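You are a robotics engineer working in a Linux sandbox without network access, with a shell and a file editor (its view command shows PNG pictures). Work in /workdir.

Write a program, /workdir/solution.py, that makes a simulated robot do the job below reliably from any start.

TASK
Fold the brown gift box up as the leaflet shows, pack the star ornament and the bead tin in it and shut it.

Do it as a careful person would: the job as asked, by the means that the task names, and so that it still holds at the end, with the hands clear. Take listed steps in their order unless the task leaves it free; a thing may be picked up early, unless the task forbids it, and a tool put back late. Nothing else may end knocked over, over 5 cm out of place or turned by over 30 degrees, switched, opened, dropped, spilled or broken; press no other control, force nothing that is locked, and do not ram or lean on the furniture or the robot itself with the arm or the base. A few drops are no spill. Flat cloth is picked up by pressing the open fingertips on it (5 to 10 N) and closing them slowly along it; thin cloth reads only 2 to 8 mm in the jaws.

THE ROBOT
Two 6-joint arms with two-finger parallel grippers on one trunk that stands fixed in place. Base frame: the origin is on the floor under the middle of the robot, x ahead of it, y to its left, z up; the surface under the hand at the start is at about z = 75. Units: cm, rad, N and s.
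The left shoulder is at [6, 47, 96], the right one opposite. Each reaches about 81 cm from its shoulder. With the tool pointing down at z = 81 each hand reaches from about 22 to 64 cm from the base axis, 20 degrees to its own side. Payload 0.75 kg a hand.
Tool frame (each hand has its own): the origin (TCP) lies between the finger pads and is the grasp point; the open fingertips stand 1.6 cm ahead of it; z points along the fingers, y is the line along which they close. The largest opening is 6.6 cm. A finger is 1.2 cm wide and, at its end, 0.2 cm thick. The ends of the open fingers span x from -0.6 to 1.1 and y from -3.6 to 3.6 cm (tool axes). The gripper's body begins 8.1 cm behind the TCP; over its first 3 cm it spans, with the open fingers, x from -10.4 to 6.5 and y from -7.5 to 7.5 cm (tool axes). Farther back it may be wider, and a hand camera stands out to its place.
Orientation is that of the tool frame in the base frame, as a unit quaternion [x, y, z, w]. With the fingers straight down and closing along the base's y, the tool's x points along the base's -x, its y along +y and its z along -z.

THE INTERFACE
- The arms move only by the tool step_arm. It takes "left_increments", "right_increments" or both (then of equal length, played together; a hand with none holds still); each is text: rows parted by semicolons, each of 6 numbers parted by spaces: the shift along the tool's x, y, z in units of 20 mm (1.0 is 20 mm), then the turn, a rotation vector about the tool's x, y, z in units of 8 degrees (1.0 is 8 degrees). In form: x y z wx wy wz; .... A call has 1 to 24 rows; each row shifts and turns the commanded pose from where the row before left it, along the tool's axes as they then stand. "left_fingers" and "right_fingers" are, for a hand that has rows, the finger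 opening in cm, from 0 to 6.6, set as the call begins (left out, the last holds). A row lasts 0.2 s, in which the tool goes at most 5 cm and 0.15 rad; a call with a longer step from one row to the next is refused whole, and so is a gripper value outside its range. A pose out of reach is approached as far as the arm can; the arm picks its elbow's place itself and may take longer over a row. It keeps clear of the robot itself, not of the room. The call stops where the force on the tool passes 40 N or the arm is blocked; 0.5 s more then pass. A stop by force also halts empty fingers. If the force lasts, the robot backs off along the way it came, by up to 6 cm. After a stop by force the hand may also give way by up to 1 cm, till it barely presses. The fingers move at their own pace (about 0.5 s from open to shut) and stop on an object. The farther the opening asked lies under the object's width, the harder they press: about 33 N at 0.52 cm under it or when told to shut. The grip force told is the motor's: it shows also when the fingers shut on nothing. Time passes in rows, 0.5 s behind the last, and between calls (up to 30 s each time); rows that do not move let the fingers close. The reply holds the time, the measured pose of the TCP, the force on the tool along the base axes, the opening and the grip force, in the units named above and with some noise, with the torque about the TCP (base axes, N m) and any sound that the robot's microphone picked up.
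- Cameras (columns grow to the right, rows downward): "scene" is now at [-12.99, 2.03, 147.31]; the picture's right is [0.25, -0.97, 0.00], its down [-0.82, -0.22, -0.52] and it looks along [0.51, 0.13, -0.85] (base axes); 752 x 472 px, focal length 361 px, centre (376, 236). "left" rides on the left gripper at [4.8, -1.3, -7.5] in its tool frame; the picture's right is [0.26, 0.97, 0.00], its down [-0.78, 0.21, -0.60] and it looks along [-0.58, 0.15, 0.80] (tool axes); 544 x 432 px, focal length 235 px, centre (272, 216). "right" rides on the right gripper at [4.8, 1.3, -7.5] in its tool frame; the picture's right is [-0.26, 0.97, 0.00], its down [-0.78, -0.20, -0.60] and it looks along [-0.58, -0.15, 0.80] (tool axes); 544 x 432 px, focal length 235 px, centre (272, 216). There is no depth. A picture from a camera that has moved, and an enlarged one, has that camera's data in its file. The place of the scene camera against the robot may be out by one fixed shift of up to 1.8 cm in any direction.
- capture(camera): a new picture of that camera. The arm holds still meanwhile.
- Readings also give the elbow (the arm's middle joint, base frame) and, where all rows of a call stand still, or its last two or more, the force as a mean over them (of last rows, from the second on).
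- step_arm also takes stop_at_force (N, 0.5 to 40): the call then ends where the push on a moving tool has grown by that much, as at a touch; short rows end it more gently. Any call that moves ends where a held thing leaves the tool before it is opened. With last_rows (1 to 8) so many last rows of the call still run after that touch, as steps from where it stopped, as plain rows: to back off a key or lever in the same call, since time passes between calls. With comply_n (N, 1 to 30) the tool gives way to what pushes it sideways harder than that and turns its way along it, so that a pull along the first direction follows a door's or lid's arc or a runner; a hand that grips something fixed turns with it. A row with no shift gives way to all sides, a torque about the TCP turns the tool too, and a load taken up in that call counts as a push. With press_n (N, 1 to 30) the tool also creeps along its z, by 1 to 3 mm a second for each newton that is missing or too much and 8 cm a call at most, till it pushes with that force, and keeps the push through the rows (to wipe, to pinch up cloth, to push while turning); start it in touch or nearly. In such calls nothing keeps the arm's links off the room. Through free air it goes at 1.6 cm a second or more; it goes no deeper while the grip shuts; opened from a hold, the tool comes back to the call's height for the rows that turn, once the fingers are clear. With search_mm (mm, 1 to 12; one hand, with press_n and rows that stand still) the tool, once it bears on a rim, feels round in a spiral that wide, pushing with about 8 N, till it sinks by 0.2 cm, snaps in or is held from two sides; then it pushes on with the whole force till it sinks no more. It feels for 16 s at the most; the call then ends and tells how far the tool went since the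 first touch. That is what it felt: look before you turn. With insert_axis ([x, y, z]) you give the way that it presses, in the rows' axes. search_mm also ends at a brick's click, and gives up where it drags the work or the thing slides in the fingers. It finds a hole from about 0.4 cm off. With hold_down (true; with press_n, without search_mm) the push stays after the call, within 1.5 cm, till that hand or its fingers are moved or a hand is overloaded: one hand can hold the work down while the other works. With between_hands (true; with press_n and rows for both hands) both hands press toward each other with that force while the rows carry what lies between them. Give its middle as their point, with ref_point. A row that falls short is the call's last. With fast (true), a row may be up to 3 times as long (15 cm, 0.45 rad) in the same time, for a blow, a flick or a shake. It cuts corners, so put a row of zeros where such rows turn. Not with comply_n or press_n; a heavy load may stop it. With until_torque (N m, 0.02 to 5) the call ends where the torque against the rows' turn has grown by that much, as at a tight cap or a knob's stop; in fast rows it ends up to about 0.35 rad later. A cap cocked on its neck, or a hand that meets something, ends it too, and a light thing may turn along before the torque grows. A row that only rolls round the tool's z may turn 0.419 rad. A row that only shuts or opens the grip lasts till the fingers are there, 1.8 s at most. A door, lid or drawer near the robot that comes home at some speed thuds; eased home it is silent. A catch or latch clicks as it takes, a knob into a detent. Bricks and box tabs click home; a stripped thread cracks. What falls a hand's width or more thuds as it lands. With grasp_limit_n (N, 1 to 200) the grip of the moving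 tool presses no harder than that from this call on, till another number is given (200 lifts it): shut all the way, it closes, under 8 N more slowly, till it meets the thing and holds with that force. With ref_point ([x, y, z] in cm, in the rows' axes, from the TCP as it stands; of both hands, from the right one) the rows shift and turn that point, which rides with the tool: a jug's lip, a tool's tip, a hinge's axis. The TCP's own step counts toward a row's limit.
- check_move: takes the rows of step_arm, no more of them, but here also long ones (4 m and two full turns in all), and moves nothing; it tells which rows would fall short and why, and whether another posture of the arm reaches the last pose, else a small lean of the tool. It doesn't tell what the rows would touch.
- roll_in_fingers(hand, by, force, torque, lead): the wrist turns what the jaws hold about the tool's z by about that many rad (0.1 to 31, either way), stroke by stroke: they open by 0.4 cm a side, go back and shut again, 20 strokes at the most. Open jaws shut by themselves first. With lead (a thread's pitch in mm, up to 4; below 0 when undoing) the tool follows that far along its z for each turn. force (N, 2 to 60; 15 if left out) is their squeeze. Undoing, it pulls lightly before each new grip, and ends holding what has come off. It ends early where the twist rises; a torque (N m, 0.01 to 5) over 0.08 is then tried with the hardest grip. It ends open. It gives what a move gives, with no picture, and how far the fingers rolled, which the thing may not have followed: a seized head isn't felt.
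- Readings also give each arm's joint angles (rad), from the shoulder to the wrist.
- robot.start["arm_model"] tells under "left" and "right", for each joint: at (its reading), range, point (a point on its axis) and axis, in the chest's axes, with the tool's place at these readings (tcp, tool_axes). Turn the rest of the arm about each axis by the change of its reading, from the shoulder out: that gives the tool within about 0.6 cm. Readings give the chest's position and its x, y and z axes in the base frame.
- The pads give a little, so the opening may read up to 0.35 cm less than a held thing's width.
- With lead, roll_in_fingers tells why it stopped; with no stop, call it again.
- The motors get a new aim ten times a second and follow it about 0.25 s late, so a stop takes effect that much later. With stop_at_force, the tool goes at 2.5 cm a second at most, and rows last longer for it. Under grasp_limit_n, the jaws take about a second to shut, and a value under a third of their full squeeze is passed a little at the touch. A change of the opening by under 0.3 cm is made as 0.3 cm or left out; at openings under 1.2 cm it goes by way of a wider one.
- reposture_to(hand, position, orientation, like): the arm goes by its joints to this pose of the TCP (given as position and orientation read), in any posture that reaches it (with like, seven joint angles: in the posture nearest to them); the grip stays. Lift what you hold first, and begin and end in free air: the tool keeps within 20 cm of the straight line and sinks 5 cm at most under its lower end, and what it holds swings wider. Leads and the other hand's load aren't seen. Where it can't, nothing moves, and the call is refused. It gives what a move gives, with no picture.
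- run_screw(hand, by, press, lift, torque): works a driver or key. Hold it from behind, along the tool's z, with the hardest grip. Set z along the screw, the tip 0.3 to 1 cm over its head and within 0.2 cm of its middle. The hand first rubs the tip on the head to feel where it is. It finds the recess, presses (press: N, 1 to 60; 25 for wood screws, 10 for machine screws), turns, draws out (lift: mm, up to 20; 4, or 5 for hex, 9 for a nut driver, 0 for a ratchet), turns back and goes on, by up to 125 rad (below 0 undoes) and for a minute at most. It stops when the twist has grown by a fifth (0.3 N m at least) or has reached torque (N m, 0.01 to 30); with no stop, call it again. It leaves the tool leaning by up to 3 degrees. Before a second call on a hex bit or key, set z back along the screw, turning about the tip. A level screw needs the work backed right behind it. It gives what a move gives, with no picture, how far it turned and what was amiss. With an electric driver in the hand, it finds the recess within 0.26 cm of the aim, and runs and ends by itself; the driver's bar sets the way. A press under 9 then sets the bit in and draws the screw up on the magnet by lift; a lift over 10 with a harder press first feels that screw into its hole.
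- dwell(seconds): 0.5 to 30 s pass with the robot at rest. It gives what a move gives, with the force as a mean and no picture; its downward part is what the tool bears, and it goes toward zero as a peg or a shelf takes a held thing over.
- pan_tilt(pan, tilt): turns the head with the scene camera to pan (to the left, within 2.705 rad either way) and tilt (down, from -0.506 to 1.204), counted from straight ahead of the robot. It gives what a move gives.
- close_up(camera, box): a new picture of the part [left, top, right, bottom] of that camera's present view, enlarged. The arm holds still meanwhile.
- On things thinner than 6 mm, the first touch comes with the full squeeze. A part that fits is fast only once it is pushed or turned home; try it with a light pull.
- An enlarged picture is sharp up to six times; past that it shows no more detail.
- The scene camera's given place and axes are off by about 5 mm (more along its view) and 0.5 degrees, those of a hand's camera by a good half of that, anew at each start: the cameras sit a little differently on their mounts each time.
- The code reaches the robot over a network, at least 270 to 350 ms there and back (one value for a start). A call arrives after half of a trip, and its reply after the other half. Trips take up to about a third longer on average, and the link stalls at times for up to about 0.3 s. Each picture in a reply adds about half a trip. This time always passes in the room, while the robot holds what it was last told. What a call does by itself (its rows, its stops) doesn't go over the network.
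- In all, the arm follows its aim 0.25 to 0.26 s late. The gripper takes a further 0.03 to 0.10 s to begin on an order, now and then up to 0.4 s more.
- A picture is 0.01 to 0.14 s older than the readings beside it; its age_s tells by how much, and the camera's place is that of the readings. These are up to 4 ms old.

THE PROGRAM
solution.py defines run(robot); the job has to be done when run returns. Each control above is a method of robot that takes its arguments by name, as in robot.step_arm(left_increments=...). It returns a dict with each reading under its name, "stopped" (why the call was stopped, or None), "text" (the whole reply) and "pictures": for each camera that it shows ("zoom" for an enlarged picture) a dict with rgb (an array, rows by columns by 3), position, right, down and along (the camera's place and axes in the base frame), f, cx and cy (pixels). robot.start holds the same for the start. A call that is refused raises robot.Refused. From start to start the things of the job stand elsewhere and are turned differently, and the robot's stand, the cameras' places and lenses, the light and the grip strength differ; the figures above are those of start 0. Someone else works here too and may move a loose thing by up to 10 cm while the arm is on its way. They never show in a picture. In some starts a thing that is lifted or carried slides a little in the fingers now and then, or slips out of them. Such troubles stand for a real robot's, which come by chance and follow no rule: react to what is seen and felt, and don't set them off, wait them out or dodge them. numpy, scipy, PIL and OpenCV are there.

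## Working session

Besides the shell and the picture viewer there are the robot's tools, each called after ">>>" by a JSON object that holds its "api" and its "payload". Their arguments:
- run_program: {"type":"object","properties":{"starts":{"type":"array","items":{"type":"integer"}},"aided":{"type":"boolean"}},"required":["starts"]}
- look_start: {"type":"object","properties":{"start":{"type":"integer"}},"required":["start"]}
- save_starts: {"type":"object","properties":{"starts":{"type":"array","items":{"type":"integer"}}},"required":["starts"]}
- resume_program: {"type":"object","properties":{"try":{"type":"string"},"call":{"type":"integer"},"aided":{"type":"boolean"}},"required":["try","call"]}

Start 0 reads:
time_s: 0.0
left_position: [30.45, 18.13, 107.32]
left_orientation: [0.002, 1.0, 0.008, -0.006]
left_ft_force: [0.4, 1.0, -1.3]
left_torque: [-0.01, -0.02, 0.02]
left_opening: 6.59
left_grasp_force: 0.1
left_joint angles: [0.867, 0.079, 0.0, 1.429, 0.0, 1.653, 0.864]
left_elbow: [11.38, 40.71, 125.4]
right_position: [27.91, -7.26, 107.88]
right_orientation: [-0.003, 1.0, -0.009, -0.006]
right_ft_force: [-0.1, 0.4, 0.2]
right_torque: [0.03, 0.0, 0.05]
right_opening: 6.59
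right_grasp_force: 0.0
right_joint angles: [1.066, 0.372, 0.0, 0.995, 0.002, 1.796, 1.058]
right_elbow: [14.01, -32.59, 121.8]
chest position: [-0.02, 0.0, 96.01]
chest axes: [[1.0, 0.0, 0.0], [0.0, 1.0, 0.0], [0.0, 0.0, 1.0]]
head pan, tilt: [0.257, 1.019]
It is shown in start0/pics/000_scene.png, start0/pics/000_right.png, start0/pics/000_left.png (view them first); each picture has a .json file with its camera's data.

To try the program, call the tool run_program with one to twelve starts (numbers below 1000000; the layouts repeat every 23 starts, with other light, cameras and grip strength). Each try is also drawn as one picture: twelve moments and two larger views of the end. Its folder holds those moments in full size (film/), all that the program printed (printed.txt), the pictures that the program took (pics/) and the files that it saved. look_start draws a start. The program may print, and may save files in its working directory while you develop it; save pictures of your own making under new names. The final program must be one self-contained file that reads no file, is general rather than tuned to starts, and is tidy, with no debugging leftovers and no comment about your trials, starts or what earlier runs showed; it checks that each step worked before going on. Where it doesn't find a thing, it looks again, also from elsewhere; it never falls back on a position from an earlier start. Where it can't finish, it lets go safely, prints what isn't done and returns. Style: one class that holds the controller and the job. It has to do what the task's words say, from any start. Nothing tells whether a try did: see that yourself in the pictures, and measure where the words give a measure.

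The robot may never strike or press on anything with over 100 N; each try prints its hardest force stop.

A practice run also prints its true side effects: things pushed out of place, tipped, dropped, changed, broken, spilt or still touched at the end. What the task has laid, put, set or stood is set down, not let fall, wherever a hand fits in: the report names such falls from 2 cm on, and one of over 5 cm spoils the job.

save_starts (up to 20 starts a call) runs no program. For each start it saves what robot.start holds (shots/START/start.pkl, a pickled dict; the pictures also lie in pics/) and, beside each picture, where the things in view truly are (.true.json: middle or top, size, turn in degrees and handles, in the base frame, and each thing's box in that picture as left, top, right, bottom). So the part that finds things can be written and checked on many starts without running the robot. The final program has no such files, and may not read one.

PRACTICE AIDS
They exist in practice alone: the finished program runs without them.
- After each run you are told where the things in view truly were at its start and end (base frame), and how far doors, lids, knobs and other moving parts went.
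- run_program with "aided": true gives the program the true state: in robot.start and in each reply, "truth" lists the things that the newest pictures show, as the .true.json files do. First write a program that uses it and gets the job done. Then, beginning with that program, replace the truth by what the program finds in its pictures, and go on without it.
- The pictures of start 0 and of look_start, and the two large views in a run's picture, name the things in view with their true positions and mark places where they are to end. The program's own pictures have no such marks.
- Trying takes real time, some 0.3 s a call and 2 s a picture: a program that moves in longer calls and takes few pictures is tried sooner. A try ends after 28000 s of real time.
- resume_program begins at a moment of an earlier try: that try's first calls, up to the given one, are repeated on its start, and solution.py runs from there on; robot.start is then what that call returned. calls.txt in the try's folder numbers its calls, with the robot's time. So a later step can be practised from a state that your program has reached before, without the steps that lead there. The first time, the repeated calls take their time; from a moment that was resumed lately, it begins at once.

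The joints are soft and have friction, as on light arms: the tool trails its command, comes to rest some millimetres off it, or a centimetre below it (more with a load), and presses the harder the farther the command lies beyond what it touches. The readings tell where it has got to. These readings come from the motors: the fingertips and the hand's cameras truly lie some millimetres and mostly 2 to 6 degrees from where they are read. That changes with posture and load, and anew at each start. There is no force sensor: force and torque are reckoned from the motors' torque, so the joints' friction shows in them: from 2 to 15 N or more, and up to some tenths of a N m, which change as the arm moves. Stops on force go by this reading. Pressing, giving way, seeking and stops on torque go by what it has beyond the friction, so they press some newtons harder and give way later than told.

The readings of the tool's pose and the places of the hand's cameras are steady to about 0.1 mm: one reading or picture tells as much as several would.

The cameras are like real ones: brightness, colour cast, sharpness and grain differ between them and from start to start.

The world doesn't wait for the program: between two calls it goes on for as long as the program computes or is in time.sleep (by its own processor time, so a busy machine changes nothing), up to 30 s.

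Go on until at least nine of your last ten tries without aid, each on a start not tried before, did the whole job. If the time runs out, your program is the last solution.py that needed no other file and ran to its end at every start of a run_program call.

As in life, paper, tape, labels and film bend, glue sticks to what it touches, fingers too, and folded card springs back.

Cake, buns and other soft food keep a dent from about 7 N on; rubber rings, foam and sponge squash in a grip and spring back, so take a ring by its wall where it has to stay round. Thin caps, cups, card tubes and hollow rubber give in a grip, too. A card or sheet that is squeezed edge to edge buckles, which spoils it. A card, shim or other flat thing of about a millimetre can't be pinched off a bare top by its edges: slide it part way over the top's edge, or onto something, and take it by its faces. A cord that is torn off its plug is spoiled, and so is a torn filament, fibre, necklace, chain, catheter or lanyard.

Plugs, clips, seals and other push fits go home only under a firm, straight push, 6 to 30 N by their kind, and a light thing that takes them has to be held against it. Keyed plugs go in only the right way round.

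```bash
cd /workdir; ls -laR . | head -50; cat start0/pics/*.json; nproc; free -g; python3 -c "import cv2, scipy, numpy; print(cv2.__version__, scipy.__version__, numpy.__version__)"
```

```text
.:
total 16
drwxr-xr-x  4 agent agent 4096 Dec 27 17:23 .
drwxr-xr-x 22 root  root  4096 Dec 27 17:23 ..
drwxr-xr-x  2 agent agent 4096 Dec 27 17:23 pics
drwxr-xr-x  3 agent agent 4096 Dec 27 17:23 start0

./pics:
total 8
drwxr-xr-x 2 agent agent 4096 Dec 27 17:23 .
drwxr-xr-x 4 agent agent 4096 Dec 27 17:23 ..

./start0:
total 12
drwxr-xr-x 3 agent agent 4096 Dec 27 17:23 .
drwxr-xr-x 4 agent agent 4096 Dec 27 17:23 ..
drwxr-xr-x 2 agent agent 4096 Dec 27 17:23 pics

./start0/pics:
total 1212
drwxr-xr-x 2 agent agent   4096 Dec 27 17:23 .
drwxr-xr-x 3 agent agent   4096 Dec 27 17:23 ..
-rw-r--r-- 1 agent agent    195 Jan  1  1970 000_left.json
-rw-r--r-- 1 agent agent 363909 Jan  1  1970 000_left.png
-rw-r--r-- 1 agent agent    196 Jan  1  1970 000_right.json
-rw-r--r-- 1 agent agent 378890 Jan  1  1970 000_right.png
-rw-r--r-- 1 agent agent    196 Jan  1  1970 000_scene.json
-rw-r--r-- 1 agent agent 472905 Jan  1  1970 000_scene.png
{"position": [25.69, 16.77, 114.75], "right": [-0.2534, 0.9672, 0.0168], "down": [0.7845, 0.1953, 0.5886], "along": [0.566, 0.1623, -0.8082], "f": 235.4, "cx": 272.0, "cy": 216.0, "age_s": 0.111}{"position": [23.05, -5.9, 115.41], "right": [0.248, 0.9685, -0.0225], "down": [0.7849, -0.1873, 0.5907], "along": [0.5679, -0.1642, -0.8066], "f": 235.4, "cx": 272.0, "cy": 216.0, "age_s": 0.085}{"position": [-12.99, 2.03, 147.31], "right": [0.2545, -0.9671, 0.0], "down": [-0.8237, -0.2168, -0.5239], "along": [0.5067, 0.1333, -0.8518], "f": 361.1, "cx": 376.0, "cy": 236.0, "age_s": 0.091}2
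               total        used        free      shared  buff/cache   available
Mem:               3           0           3           0           0           3
Swap:              0           0           0
4.12.0 1.16.1 2.3.5
```

View /workdir/start0/pics/000_scene.png

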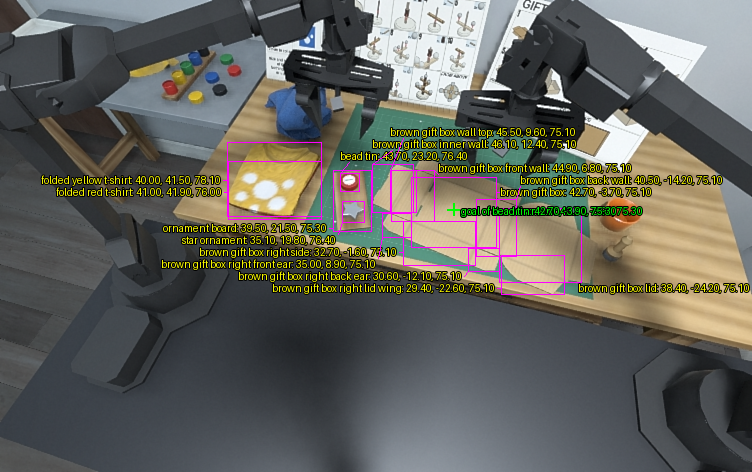

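View /workdir/start0/pics/000_right.png

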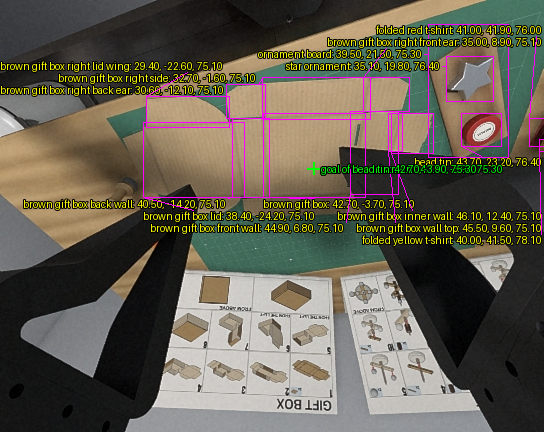

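View /workdir/start0/pics/000_left.png

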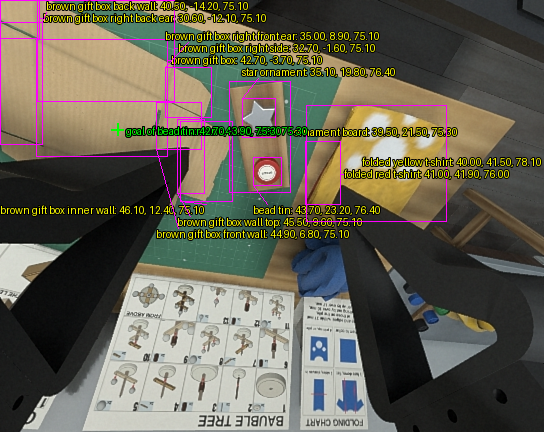

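>>> {"api": "save_starts", "payload": {"starts": [0,1,2,3,4,5,6,7,8,9,10,11,12,13,14,15,16,17,18,19]}}

```text
shots/0: start.pkl, pics/000_scene.true.json, pics/000_right.true.json, pics/000_left.true.json
shots/1: start.pkl, pics/000_scene.true.json, pics/000_right.true.json, pics/000_left.true.json
shots/2: start.pkl, pics/000_scene.true.json, pics/000_right.true.json, pics/000_left.true.json
shots/3: start.pkl, pics/000_scene.true.json, pics/000_right.true.json, pics/000_left.true.json
shots/4: start.pkl, pics/000_scene.true.json, pics/000_right.true.json, pics/000_left.true.json
shots/5: start.pkl, pics/000_scene.true.json, pics/000_right.true.json, pics/000_left.true.json
shots/6: start.pkl, pics/000_scene.true.json, pics/000_right.true.json, pics/000_left.true.json
shots/7: start.pkl, pics/000_scene.true.json, pics/000_right.true.json, pics/000_left.true.json
shots/8: start.pkl, pics/000_scene.true.json, pics/000_right.true.json, pics/000_left.true.json
shots/9: start.pkl, pics/000_scene.true.json, pics/000_right.true.json, pics/000_left.true.json
shots/10: start.pkl, pics/000_scene.true.json, pics/000_right.true.json, pics/000_left.true.json
shots/11: start.pkl, pics/000_scene.true.json, pics/000_right.true.json, pics/000_left.true.json
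shots/12: start.pkl, pics/000_scene.true.json, pics/000_right.true.json, pics/000_left.true.json
shots/13: start.pkl, pics/000_scene.true.json, pics/000_right.true.json, pics/000_left.true.json
shots/14: start.pkl, pics/000_scene.true.json, pics/000_right.true.json, pics/000_left.true.json
shots/15: start.pkl, pics/000_scene.true.json, pics/000_right.true.json, pics/000_left.true.json
shots/16: start.pkl, pics/000_scene.true.json, pics/000_right.true.json, pics/000_left.true.json
shots/17: start.pkl, pics/000_scene.true.json, pics/000_right.true.json, pics/000_left.true.json
shots/18: start.pkl, pics/000_scene.true.json, pics/000_right.true.json, pics/000_left.true.json
shots/19: start.pkl, pics/000_scene.true.json, pics/000_right.true.json, pics/000_left.true.json
```

```bash
cd /workdir; ls shots/0 shots/0/pics; cat shots/0/pics/000_scene.true.json; echo; cat shots/0/pics/000_right.true.json; python3 -c "
import pickle
d=pickle.load(open('shots/0/start.pkl','rb'))
for k,v in d.items():
    if k=='pictures': print(k,{c:{kk:(vv.shape if hasattr(vv,'shape') and vv.ndim==3 else vv) for kk,vv in p.items()} for c,p in v.items()})
    else: print(k,repr(v))
"
```

```text
shots/0:
pics
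start.pkl

shots/0/pics:
000_left.json
000_left.png
000_left.true.json
000_right.json
000_right.png
000_right.true.json
000_scene.json
000_scene.png
000_scene.true.json
{"time_s": 0.0, "things": [{"name": "brown gift box", "centre": [42.7, -3.7, 75.1], "size": [15.3, 16.3, 0.3], "yaw": 168.0, "tilt": 0, "foot_top_z": [75.0, 75.3], "box": [411, 177, 496, 247]}, {"name": "star ornament", "centre": [35.1, 19.8, 76.4], "size": [5.5, 5.2, 1.7], "yaw": -58.0, "tilt": 0, "foot_top_z": [75.6, 77.3], "box": [342, 201, 364, 222]}, {"name": "brown gift box inside", "top": [42.7, -3.9, 75.3], "size": [12.6, 12.6], "yaw": 168.0}, {"name": "bead tin", "centre": [43.7, 23.2, 76.4], "size": [4.8, 4.8, 1.7], "yaw": -68.0, "tilt": 0, "foot_top_z": [75.6, 77.3], "box": [340, 173, 359, 191]}, {"name": "brown gift box right back ear", "centre": [30.6, -12.1, 75.1], "handles": [[30.5, -14.3, 75.1]], "moves": "turns", "axis": [-0.98, 0.21, 0.0], "pivot": [31.1, -9.3, 75.1], "now": 0.0, "shut_open": [90.0, 0.0], "box": [468, 248, 499, 271]}, {"name": "ornament board", "centre": [39.5, 21.5, 75.3], "size": [8.0, 18.0, 0.6], "yaw": -68.0, "tilt": 0, "foot_top_z": [75.0, 75.6], "box": [333, 170, 371, 231]}, {"name": "brown gift box right side", "centre": [32.7, -1.6, 75.1], "moves": "turns", "axis": [0.21, 0.98, 0.0], "pivot": [35.3, -2.2, 75.1], "now": -0.0, "shut_open": [90.0, 0.0], "box": [403, 221, 475, 265]}, {"name": "brown gift box right front ear", "centre": [35.0, 8.9, 75.1], "handles": [[35.9, 11.0, 75.1]], "moves": "turns", "axis": [0.98, -0.21, 0.0], "pivot": [34.3, 6.0, 75.1], "now": -0.0, "shut_open": [90.0, 0.0], "box": [382, 213, 411, 237]}, {"name": "brown gift box back wall", "centre": [40.5, -14.2, 75.1], "moves": "turns", "axis": [-0.98, 0.21, 0.0], "pivot": [41.1, -11.7, 75.1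], "now": -0.0, "shut_open": [90.0, 0.0], "box": [476, 199, 516, 256]}, {"name": "brown gift box inner wall", "centre": [46.1, 12.4, 75.1], "handles": [[46.5, 14.0, 75.1]], "moves": "turns", "axis": [0.98, -0.21, 0.0], "pivot": [45.6, 9.9, 75.1], "now": 0.0, "shut_open": [90.0, 0.0], "box": [372, 164, 413, 212]}, {"name": "brown gift box right lid wing", "centre": [29.4, -22.6, 75.1], "handles": [[27.7, -23.5, 75.1]], "moves": "turns", "axis": [0.21, 0.98, 0.0], "pivot": [31.4, -22.7, 75.1], "now": 0.0, "shut_open": [90.0, 0.0], "box": [501, 255, 564, 294]}, {"name": "brown gift box wall top", "centre": [45.5, 9.6, 75.1], "moves": "turns", "axis": [0.98, -0.21, 0.0], "pivot": [45.5, 9.2, 75.1], "now": -0.0, "shut_open": [90.0, 0.0], "box": [390, 170, 416, 212]}, {"name": "brown gift box front wall", "centre": [44.9, 6.8, 75.1], "moves": "turns", "axis": [0.98, -0.21, 0.0], "pivot": [44.4, 4.3, 75.1], "now": -0.0, "shut_open": [90.0, 0.0], "box": [391, 170, 434, 221]}, {"name": "folded yellow t-shirt", "centre": [40.0, 41.5, 78.1], "size": [18.9, 22.9, 2.1], "yaw": -89.0, "tilt": 0, "foot_top_z": [77.1, 79.2], "box": [227, 142, 321, 216]}, {"name": "brown gift box lid", "centre": [38.4, -24.2, 75.1], "moves": "turns", "axis": [-0.98, 0.21, 0.0], "pivot": [40.0, -16.7, 75.1], "now": 0.0, "shut_open": [90.0, 0.0], "box": [499, 208, 581, 282]}, {"name": "folded red t-shirt", "centre": [41.0, 41.9, 76.0], "size": [18.9, 22.9, 2.1], "yaw": -91.0, "tilt": 0, "foot_top_z": [74.8, 77.2], "box": [228, 161, 321, 219]}]}
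{"time_s": 0.0, "things": [{"name": "brown gift box", "centre": [42.7, -3.7, 75.1], "size": [15.3, 16.3, 0.3], "yaw": 168.0, "tilt": 0, "foot_top_z": [75.0, 75.3], "box": [263, 113, 365, 197]}, {"name": "star ornament", "centre": [35.1, 19.8, 76.4], "size": [5.5, 5.2, 1.7], "yaw": -58.0, "tilt": 0, "foot_top_z": [75.6, 77.3], "box": [446, 56, 493, 101]}, {"name": "brown gift box inside", "top": [42.7, -3.9, 75.3], "size": [12.6, 12.6], "yaw": 168.0}, {"name": "bead tin", "centre": [43.7, 23.2, 76.4], "size": [4.8, 4.8, 1.7], "yaw": -68.0, "tilt": 0, "foot_top_z": [75.6, 77.3], "box": [461, 113, 501, 146]}, {"name": "brown gift box right back ear", "centre": [30.6, -12.1, 75.1], "handles": [[30.5, -14.3, 75.1]], "moves": "turns", "axis": [-0.98, 0.21, 0.0], "pivot": [31.1, -9.3, 75.1], "now": 0.0, "shut_open": [90.0, 0.0], "box": [226, 84, 265, 118]}, {"name": "ornament board", "centre": [39.5, 21.5, 75.3], "size": [8.0, 18.0, 0.6], "yaw": -68.0, "tilt": 0, "foot_top_z": [75.0, 75.6], "box": [428, 24, 508, 157]}, {"name": "brown gift box right side", "centre": [32.7, -1.6, 75.1], "moves": "turns", "axis": [0.21, 0.98, 0.0], "pivot": [35.3, -2.2, 75.1], "now": -0.0, "shut_open": [90.0, 0.0], "box": [262, 77, 370, 119]}, {"name": "brown gift box right front ear", "centre": [35.0, 8.9, 75.1], "handles": [[35.9, 11.0, 75.1]], "moves": "turns", "axis": [0.98, -0.21, 0.0], "pivot": [34.3, 6.0, 75.1], "now": -0.0, "shut_open": [90.0, 0.0], "box": [363, 77, 409, 111]}, {"name": "brown gift box back wall", "centre": [40.5, -14.2, 75.1], "moves": "turns", "axis": [-0.98, 0.21, 0.0], "pivot": [41.1, -11.7, 75.1], "now": -0.0, "shut_open": [90.0, 0.0], "box": [232, 118, 269, 197]}, {"name": "brown gift box inner wall", "centre": [46.1, 12.4, 75.1], "handles": [[46.5, 14.0, 75.1]], "moves":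 "turns", "axis": [0.98, -0.21, 0.0], "pivot": [45.6, 9.9, 75.1], "now": 0.0, "shut_open": [90.0, 0.0], "box": [391, 113, 433, 153]}, {"name": "brown gift box right lid wing", "centre": [29.4, -22.6, 75.1], "handles": [[27.7, -23.5, 75.1]], "moves": "turns", "axis": [0.21, 0.98, 0.0], "pivot": [31.4, -22.7, 75.1], "now": 0.0, "shut_open": [90.0, 0.0], "box": [146, 96, 229, 127]}, {"name": "brown gift box wall top", "centre": [45.5, 9.6, 75.1], "moves": "turns", "axis": [0.98, -0.21, 0.0], "pivot": [45.5, 9.2, 75.1], "now": -0.0, "shut_open": [90.0, 0.0], "box": [388, 113, 402, 151]}, {"name": "brown gift box front wall", "centre": [44.9, 6.8, 75.1], "moves": "turns", "axis": [0.98, -0.21, 0.0], "pivot": [44.4, 4.3, 75.1], "now": -0.0, "shut_open": [90.0, 0.0], "box": [350, 111, 398, 194]}, {"name": "folded yellow t-shirt", "centre": [40.0, 41.5, 78.1], "size": [18.9, 22.9, 2.1], "yaw": -89.0, "tilt": 0, "foot_top_z": [77.1, 79.2], "box": [539, 139, 544, 151]}, {"name": "brown gift box lid", "centre": [38.4, -24.2, 75.1], "moves": "turns", "axis": [-0.98, 0.21, 0.0], "pivot": [40.0, -16.7, 75.1], "now": 0.0, "shut_open": [90.0, 0.0], "box": [143, 122, 244, 197]}, {"name": "folded red t-shirt", "centre": [41.0, 41.9, 76.0], "size": [18.9, 22.9, 2.1], "yaw": -91.0, "tilt": 0, "foot_top_z": [74.8, 77.2], "box": [529, 118, 544, 146]}]}stopped None
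text 'time_s: 0.0\nleft_position: [30.45, 18.13, 107.32]\nleft_orientation: [0.002, 1.0, 0.008, -0.006]\nleft_ft_force: [0.4, 1.0, -1.3]\nleft_torque: [-0.01, -0.02, 0.02]\nleft_opening: 6.59\nleft_grasp_force: 0.1\nleft_joint angles: [0.867, 0.079, 0.0, 1.429, 0.0, 1.653, 0.864]\nleft_elbow: [11.38, 40.71, 125.4]\nright_position: [27.91, -7.26, 107.88]\nright_orientation: [-0.003, 1.0, -0.009, -0.006]\nright_ft_force: [-0.1, 0.4, 0.2]\nright_torque: [0.03, 0.0, 0.05]\nright_opening: 6.59\nright_grasp_force: 0.0\nright_joint angles: [1.066, 0.372, 0.0, 0.995, 0.002, 1.796, 1.058]\nright_elbow: [14.01, -32.59, 121.8]\nchest position: [-0.02, 0.0, 96.01]\nchest axes: [[1.0, 0.0, 0.0], [0.0, 1.0, 0.0], [0.0, 0.0, 1.0]]\nhead pan, tilt: [0.257, 1.019]'
time_s 0.0
left_position [30.45, 18.13, 107.32]
left_orientation [0.002, 1.0, 0.008, -0.006]
left_ft_force [0.4, 1.0, -1.3]
left_torque [-0.01, -0.02, 0.02]
left_opening 6.59
left_grasp_force 0.1
left_joint angles [0.867, 0.079, 0.0, 1.429, 0.0, 1.653, 0.864]
left_elbow [11.38, 40.71, 125.4]
right_position [27.91, -7.26, 107.88]
right_orientation [-0.003, 1.0, -0.009, -0.006]
right_ft_force [-0.1, 0.4, 0.2]
right_torque [0.03, 0.0, 0.05]
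right_opening 6.59
right_grasp_force 0.0
right_joint angles [1.066, 0.372, 0.0, 0.995, 0.002, 1.796, 1.058]
right_elbow [14.01, -32.59, 121.8]
chest position [-0.02, 0.0, 96.01]
chest axes [[1.0, 0.0, 0.0], [0.0, 1.0, 0.0], [0.0, 0.0, 1.0]]
head pan, tilt [0.257, 1.019]
pictures {'scene': {'position': array([-12.99,   2.03, 147.31]), 'right': array([ 0.2545, -0.9671,  0.    ]), 'down': array([-0.8237, -0.2168, -0.5239]), 'along': array([ 0.5067,  0.1333, -0.8518]), 'f': 361.1, 'cx': 376.0, 'cy': 236.0, 'age_s': 0.091, 'rgb': (472, 752, 3)}, 'right': {'position': array([ 23.05,  -5.9 , 115.41]), 'right': array([ 0.248 ,  0.9685, -0.0225]), 'down': array([ 0.7849, -0.1873,  0.5907]), 'along': array([ 0.5679, -0.1642, -0.8066]), 'f': 235.4, 'cx': 272.0, 'cy': 216.0, 'age_s': 0.085, 'rgb': (432, 544, 3)}, 'left': {'position': array([ 25.69,  16.77, 114.75]), 'right': array([-0.2534,  0.9672,  0.0168]), 'down': array([0.7845, 0.1953, 0.5886]), 'along': array([ 0.566 ,  0.1623, -0.8082]), 'f': 235.4, 'cx': 272.0, 'cy': 216.0, 'age_s': 0.111, 'rgb': (432, 544, 3)}}
arm_model {'left': {'at': [0.86813, 0.07889, 0.0, 1.43012, 0.00035, 1.65318, 0.86429], 'range': [[-3.05433, 3.05433], [-1.81514, 1.22173], [0.0, 0.0], [0.03491, 3.10669], [-3.05433, 3.05433], [-1.8326, 2.19911], [-3.05433, 3.05433]], 'point': [[6.0, 47.0, -4.81], [6.0, 47.0, 0.0], [6.0, 47.0, 0.0], [11.36, 40.67, 29.44], [24.26, 25.43, 30.67], [30.71, 17.81, 31.29], [30.57, 17.98, 20.82]], 'axis': [[0.0, 0.0, -1.0], [0.7632, 0.6462, 0.0], [0.0, 0.0, 0.0], [0.7632, 0.6462, 0.0], [-0.645, 0.7617, -0.0618], [0.7632, 0.6462, -0.0003], [0.0135, -0.0155, 0.9998]], 'slides': [False, False, False, False, False, False, False], 'tcp': [30.45, 18.12, 11.32], 'tool_axes': [[-0.9999, 0.0031, 0.0128], [0.0033, 0.9999, 0.0154], [-0.0128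, 0.0155, -0.9998]]}, 'right': {'at': [1.06605, 0.37176, 0.0, 0.99571, 0.00244, 1.79629, 1.05802], 'range': [[-3.05433, 3.05433], [-1.81514, 1.22173], [0.0, 0.0], [0.03491, 3.10669], [-3.05433, 3.05433], [-1.8326, 2.19911], [-3.05433, 3.05433]], 'point': [[6.0, -47.0, -4.8], [6.0, -47.0, 0.0], [6.0, -47.0, 0.0], [13.95, -32.61, 25.79], [23.42, -15.46, 29.83], [28.16, -6.89, 31.85], [28.03, -7.08, 21.38]], 'axis': [[0.0, 0.0, 1.0], [-0.8753, 0.4836, 0.0], [0.0, 0.0, 0.0], [-0.8753, 0.4836, 0.0], [0.4736, 0.8573, 0.202], [-0.8755, 0.4831, 0.0023], [-0.0127, -0.0182, -0.9998]], 'slides': [False, False, False, False, False, False, False], 'tcp': [27.91, -7.25, 11.88], 'tool_axes': [[-0.9999, -0.0077, 0.012], [-0.0079, 0.9998, -0.0181], [-0.0119, -0.0182, -0.9998]]}}
```

>>> {"api": "save_starts", "payload": {"starts": [20,21,22]}}

```text
shots/20: start.pkl, pics/000_scene.true.json, pics/000_right.true.json, pics/000_left.true.json
shots/21: start.pkl, pics/000_scene.true.json, pics/000_right.true.json, pics/000_left.true.json
shots/22: start.pkl, pics/000_scene.true.json, pics/000_right.true.json, pics/000_left.true.json
```

```bash
cd /workdir; cat > /tmp/m.py <<'E'
import pickle, numpy as np, json
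from PIL import Image
ims=[]
for s in range(23):
    d=pickle.load(open(f'shots/{s}/start.pkl','rb'))
    ims.append(d['pictures']['scene']['rgb'])
    T={}
    for c in ['scene','left','right']:
        for t in json.load(open(f'shots/{s}/pics/000_{c}.true.json'))['things']: T[t['name']]=t
    b=T.get('brown gift box')
    print(s,b['centre'],b['size'],b['yaw'],[(k,T[k]['centre'],T[k]['size'],T[k]['yaw']) for k in ['star ornament','bead tin','ornament board'] if k in T])
    print('     ',[k for k in T if 'gift box' not in k and k not in ['star ornament','bead tin','ornament board']], d['head pan, tilt'], d['left_position'],d['right_position'])
for k in range(0,23,6):
    L=ims[k:k+6]
    while len(L)<6: L.append(np.zeros_like(ims[0]))
    Image.fromarray(np.vstack([np.hstack(L[i:i+2]) for i in (0,2,4)])).save(f'/tmp/m{k//6}.png')
E
python3 /tmp/m.py
```

```text
0 [42.7, -3.7, 75.1] [15.3, 16.3, 0.3] 168.0 [('star ornament', [35.1, 19.8, 76.4], [5.5, 5.2, 1.7], -58.0), ('bead tin', [43.7, 23.2, 76.4], [4.8, 4.8, 1.7], -68.0), ('ornament board', [39.5, 21.5, 75.3], [8.0, 18.0, 0.6], -68.0)]
      ['folded yellow t-shirt', 'folded red t-shirt'] [0.257, 1.019] [30.45, 18.13, 107.32] [27.91, -7.26, 107.88]
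1 [50.9, -16.5, 75.1] [15.3, 16.3, 0.3] -176.0 [('star ornament', [41.8, 10.1, 76.4], [5.5, 5.2, 1.7], -79.0), ('bead tin', [51.1, 10.3, 76.4], [4.8, 4.8, 1.7], -89.0), ('ornament board', [46.6, 10.2, 75.3], [8.0, 18.0, 0.6], -89.0)]
      [] [0.059, 1.033] [34.18, 69.89, 105.43] [32.81, -13.0, 103.42]
2 [44.9, -12.9, 75.1] [15.3, 16.3, 0.3] -170.0 [('star ornament', [35.8, 12.6, 76.4], [5.5, 5.2, 1.7], -78.0), ('bead tin', [45.1, 12.9, 76.4], [4.8, 4.8, 1.7], -88.0), ('ornament board', [40.6, 12.8, 75.3], [8.0, 18.0, 0.6], -88.0)]
      ['folded yellow t-shirt', 'folded red t-shirt'] [-0.215, 1.021] [32.91, 12.86, 102.53] [26.85, -10.67, 107.33]
3 [41.7, -22.1, 75.1] [15.3, 16.3, 0.3] -147.0 [('star ornament', [38.1, 6.4, 76.4], [5.5, 5.2, 1.7], -69.0), ('bead tin', [47.2, 8.3, 76.4], [4.8, 4.8, 1.7], -79.0)]
      ['paint dabber'] [-0.539, 0.798] [28.49, 5.09, 106.75] [38.19, -30.51, 100.21]
4 [43.4, -6.1, 75.1] [15.3, 16.3, 0.3] 166.0 [('star ornament', [37.6, 19.4, 76.4], [5.5, 5.2, 1.7], -81.0), ('bead tin', [46.8, 19.3, 76.4], [4.8, 4.8, 1.7], -91.0), ('ornament board', [42.3, 19.4, 75.3], [8.0, 18.0, 0.6], -91.0)]
      ['folded yellow t-shirt', 'folded red t-shirt', 'blue t-shirt'] [-0.026, 0.78] [46.02, 28.88, 98.93] [27.9, -7.24, 105.4]
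5 [45.4, -0.1, 75.1] [15.3, 16.3, 0.3] 172.0 [('star ornament', [35.3, 29.1, 76.4], [5.5, 5.2, 1.7], -75.0), ('bead tin', [44.5, 30.0, 76.4], [4.8, 4.8, 1.7], -85.0), ('ornament board', [40.0, 29.6, 75.3], [8.0, 18.0, 0.6], -85.0)]
      ['folded yellow t-shirt', 'folded red t-shirt'] [0.106, 1.07] [33.92, 30.5, 105.56] [28.73, -0.51, 103.81]
6 [48.7, -2.9, 75.1] [15.3, 16.3, 0.3] -167.0 [('star ornament', [44.7, 24.5, 76.4], [5.5, 5.2, 1.7], -78.0), ('bead tin', [54.0, 24.9, 76.4], [4.8, 4.8, 1.7], -88.0), ('ornament board', [49.5, 24.7, 75.3], [8.0, 18.0, 0.6], -88.0)]
      ['folded yellow t-shirt', 'folded red t-shirt'] [0.131, 1.077] [44.22, 31.65, 98.61] [33.85, -9.96, 102.79]
7 [46.9, 4.2, 75.1] [15.3, 16.3, 0.3] 146.0 [('star ornament', [32.1, 28.1, 76.4], [5.5, 5.2, 1.7], -81.0), ('bead tin', [41.4, 28.0, 76.4], [4.8, 4.8, 1.7], -91.0)]
      ['folded yellow t-shirt'] [-0.065, 1.037] [31.4, 36.07, 105.72] [35.0, -1.4, 95.25]
8 [48.7, -3.2, 75.1] [15.3, 16.3, 0.3] 179.0 [('star ornament', [36.1, 23.2, 76.4], [5.5, 5.2, 1.7], -79.0), ('bead tin', [45.3, 23.5, 76.4], [4.8, 4.8, 1.7], -89.0), ('ornament board', [40.9, 23.3, 75.3], [8.0, 18.0, 0.6], -89.0)]
      ['folded yellow t-shirt', 'folded red t-shirt'] [-0.122, 0.97] [35.67, 21.77, 98.8] [34.9, -3.19, 95.21]
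9 [42.7, -0.6, 75.1] [15.3, 16.3, 0.3] 159.0 [('star ornament', [37.4, 25.1, 76.4], [5.5, 5.2, 1.7], -83.0), ('bead tin', [46.7, 24.7, 76.4], [4.8, 4.8, 1.7], -93.0)]
      [] [-0.148, 1.091] [37.6, 27.52, 108.32] [35.04, -1.45, 95.36]
10 [46.0, -7.4, 75.1] [15.3, 16.3, 0.3] -166.0 [('star ornament', [45.4, 19.4, 76.4], [5.5, 5.2, 1.7], -78.0), ('bead tin', [54.7, 19.8, 76.4], [4.8, 4.8, 1.7], -88.0), ('ornament board', [50.2, 19.6, 75.3], [8.0, 18.0, 0.6], -88.0)]
      ['folded yellow t-shirt'] [0.281, 1.04] [31.19, 16.85, 107.15] [34.02, -9.13, 103.49]
11 [44.2, -23.8, 75.1] [15.3, 16.3, 0.3] -158.0 [('star ornament', [44.8, 4.0, 76.4], [5.5, 5.2, 1.7], -87.0), ('bead tin', [54.0, 2.8, 76.4], [4.8, 4.8, 1.7], -97.0)]
      ['paint dabber'] [-0.469, 0.932] [37.24, 65.47, 104.15] [39.52, -33.07, 103.54]
12 [42.5, 2.9, 75.1] [15.3, 16.3, 0.3] 151.0 [('star ornament', [40.2, 30.5, 76.4], [5.5, 5.2, 1.7], -80.0), ('bead tin', [49.5, 30.5, 76.4], [4.8, 4.8, 1.7], -90.0)]
      ['folded yellow t-shirt', 'folded red t-shirt'] [0.068, 1.061] [32.52, 36.93, 103.4] [34.98, -3.15, 97.45]
13 [48.4, -24.7, 75.1] [15.3, 16.3, 0.3] -134.0 [('star ornament', [42.5, 7.2, 76.4], [5.5, 5.2, 1.7], 115.0), ('bead tin', [33.5, 4.7, 76.4], [4.8, 4.8, 1.7], 105.0), ('ornament board', [37.9, 5.9, 75.3], [8.0, 18.0, 0.6], 105.0)]
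      ['paint dabber', 'orange beaker'] [0.063, 0.826] [28.46, 5.01, 105.17] [37.21, -37.03, 98.69]
14 [42.9, -14.9, 75.1] [15.3, 16.3, 0.3] -150.0 [('star ornament', [43.5, 9.1, 76.4], [5.5, 5.2, 1.7], -80.0), ('bead tin', [52.7, 9.3, 76.4], [4.8, 4.8, 1.7], -90.0), ('ornament board', [48.2, 9.2, 75.3], [8.0, 18.0, 0.6], -90.0)]
      ['folded yellow t-shirt', 'folded red t-shirt'] [0.222, 1.068] [33.82, 10.33, 102.6] [37.05, -19.15, 100.21]
15 [48.1, -17.0, 75.1] [15.3, 16.3, 0.3] -168.0 [('star ornament', [46.3, 9.1, 76.4], [5.5, 5.2, 1.7], -79.0), ('bead tin', [55.6, 9.4, 76.4], [4.8, 4.8, 1.7], -89.0)]
      [] [0.052, 0.688] [28.07, 6.92, 105.01] [42.47, -24.11, 100.18]
16 [50.5, -13.9, 75.1] [15.3, 16.3, 0.3] -178.0 [('star ornament', [44.9, 14.8, 76.4], [5.5, 5.2, 1.7], -86.0), ('bead tin', [54.1, 13.9, 76.4], [4.8, 4.8, 1.7], -96.0), ('ornament board', [49.7, 14.4, 75.3], [8.0, 18.0, 0.6], -96.0)]
      ['folded yellow t-shirt', 'folded red t-shirt'] [-0.367, 0.796] [33.71, 10.58, 103.43] [30.2, -18.49, 107.36]
17 [42.8, -9.6, 75.1] [15.3, 16.3, 0.3] -151.0 [('star ornament', [44.9, 20.0, 76.4], [5.5, 5.2, 1.7], -81.0), ('bead tin', [54.2, 19.9, 76.4], [4.8, 4.8, 1.7], -91.0), ('ornament board', [49.7, 20.0, 75.3], [8.0, 18.0, 0.6], -91.0)]
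      ['folded yellow t-shirt', 'folded red t-shirt'] [-0.119, 0.791] [37.94, 17.26, 98.51] [27.4, -9.22, 107.14]
18 [44.8, -3.0, 75.1] [15.3, 16.3, 0.3] 159.0 [('star ornament', [44.9, 24.0, 76.4], [5.5, 5.2, 1.7], -77.0), ('bead tin', [54.2, 24.5, 76.4], [4.8, 4.8, 1.7], -87.0)]
      [] [0.396, 1.054] [35.76, 21.6, 106.62] [34.03, -9.02, 98.41]
19 [45.6, 3.5, 75.1] [15.3, 16.3, 0.3] -168.0 [('star ornament', [39.9, 29.6, 76.4], [5.5, 5.2, 1.7], -85.0), ('bead tin', [49.1, 28.8, 76.4], [4.8, 4.8, 1.7], -95.0), ('ornament board', [44.6, 29.2, 75.3], [8.0, 18.0, 0.6], -95.0)]
      ['folded yellow t-shirt', 'folded red t-shirt', 'blue t-shirt'] [-0.176, 1.105] [43.71, 36.39, 102.52] [28.34, -5.55, 105.3]
20 [45.8, -7.6, 75.1] [15.3, 16.3, 0.3] -180.0 [('star ornament', [43.2, 19.6, 76.4], [5.5, 5.2, 1.7], -85.0), ('bead tin', [52.4, 18.8, 76.4], [4.8, 4.8, 1.7], -95.0), ('ornament board', [48.0, 19.2, 75.3], [8.0, 18.0, 0.6], -95.0)]
      ['folded yellow t-shirt', 'folded red t-shirt'] [0.403, 0.998] [38.36, 16.54, 97.95] [32.7, -13.35, 104.09]
21 [44.9, -3.4, 75.1] [15.3, 16.3, 0.3] -162.0 [('star ornament', [42.8, 23.0, 76.4], [5.5, 5.2, 1.7], -79.0), ('bead tin', [52.1, 23.2, 76.4], [4.8, 4.8, 1.7], -89.0), ('ornament board', [47.6, 23.1, 75.3], [8.0, 18.0, 0.6], -89.0)]
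      ['folded yellow t-shirt', 'folded red t-shirt', 'blue t-shirt'] [0.12, 0.799] [40.03, 32.0, 100.76] [28.22, -5.78, 106.15]
22 [43.1, -4.7, 75.1] [15.3, 16.3, 0.3] -145.0 [('star ornament', [42.8, 23.8, 76.4], [5.5, 5.2, 1.7], -95.0), ('bead tin', [51.8, 21.5, 76.4], [4.8, 4.8, 1.7], -105.0), ('ornament board', [47.4, 22.7, 75.3], [8.0, 18.0, 0.6], -105.0)]
      ['folded yellow t-shirt', 'folded red t-shirt'] [0.379, 0.787] [38.49, 28.58, 98.88] [27.86, -7.36, 105.71]
```

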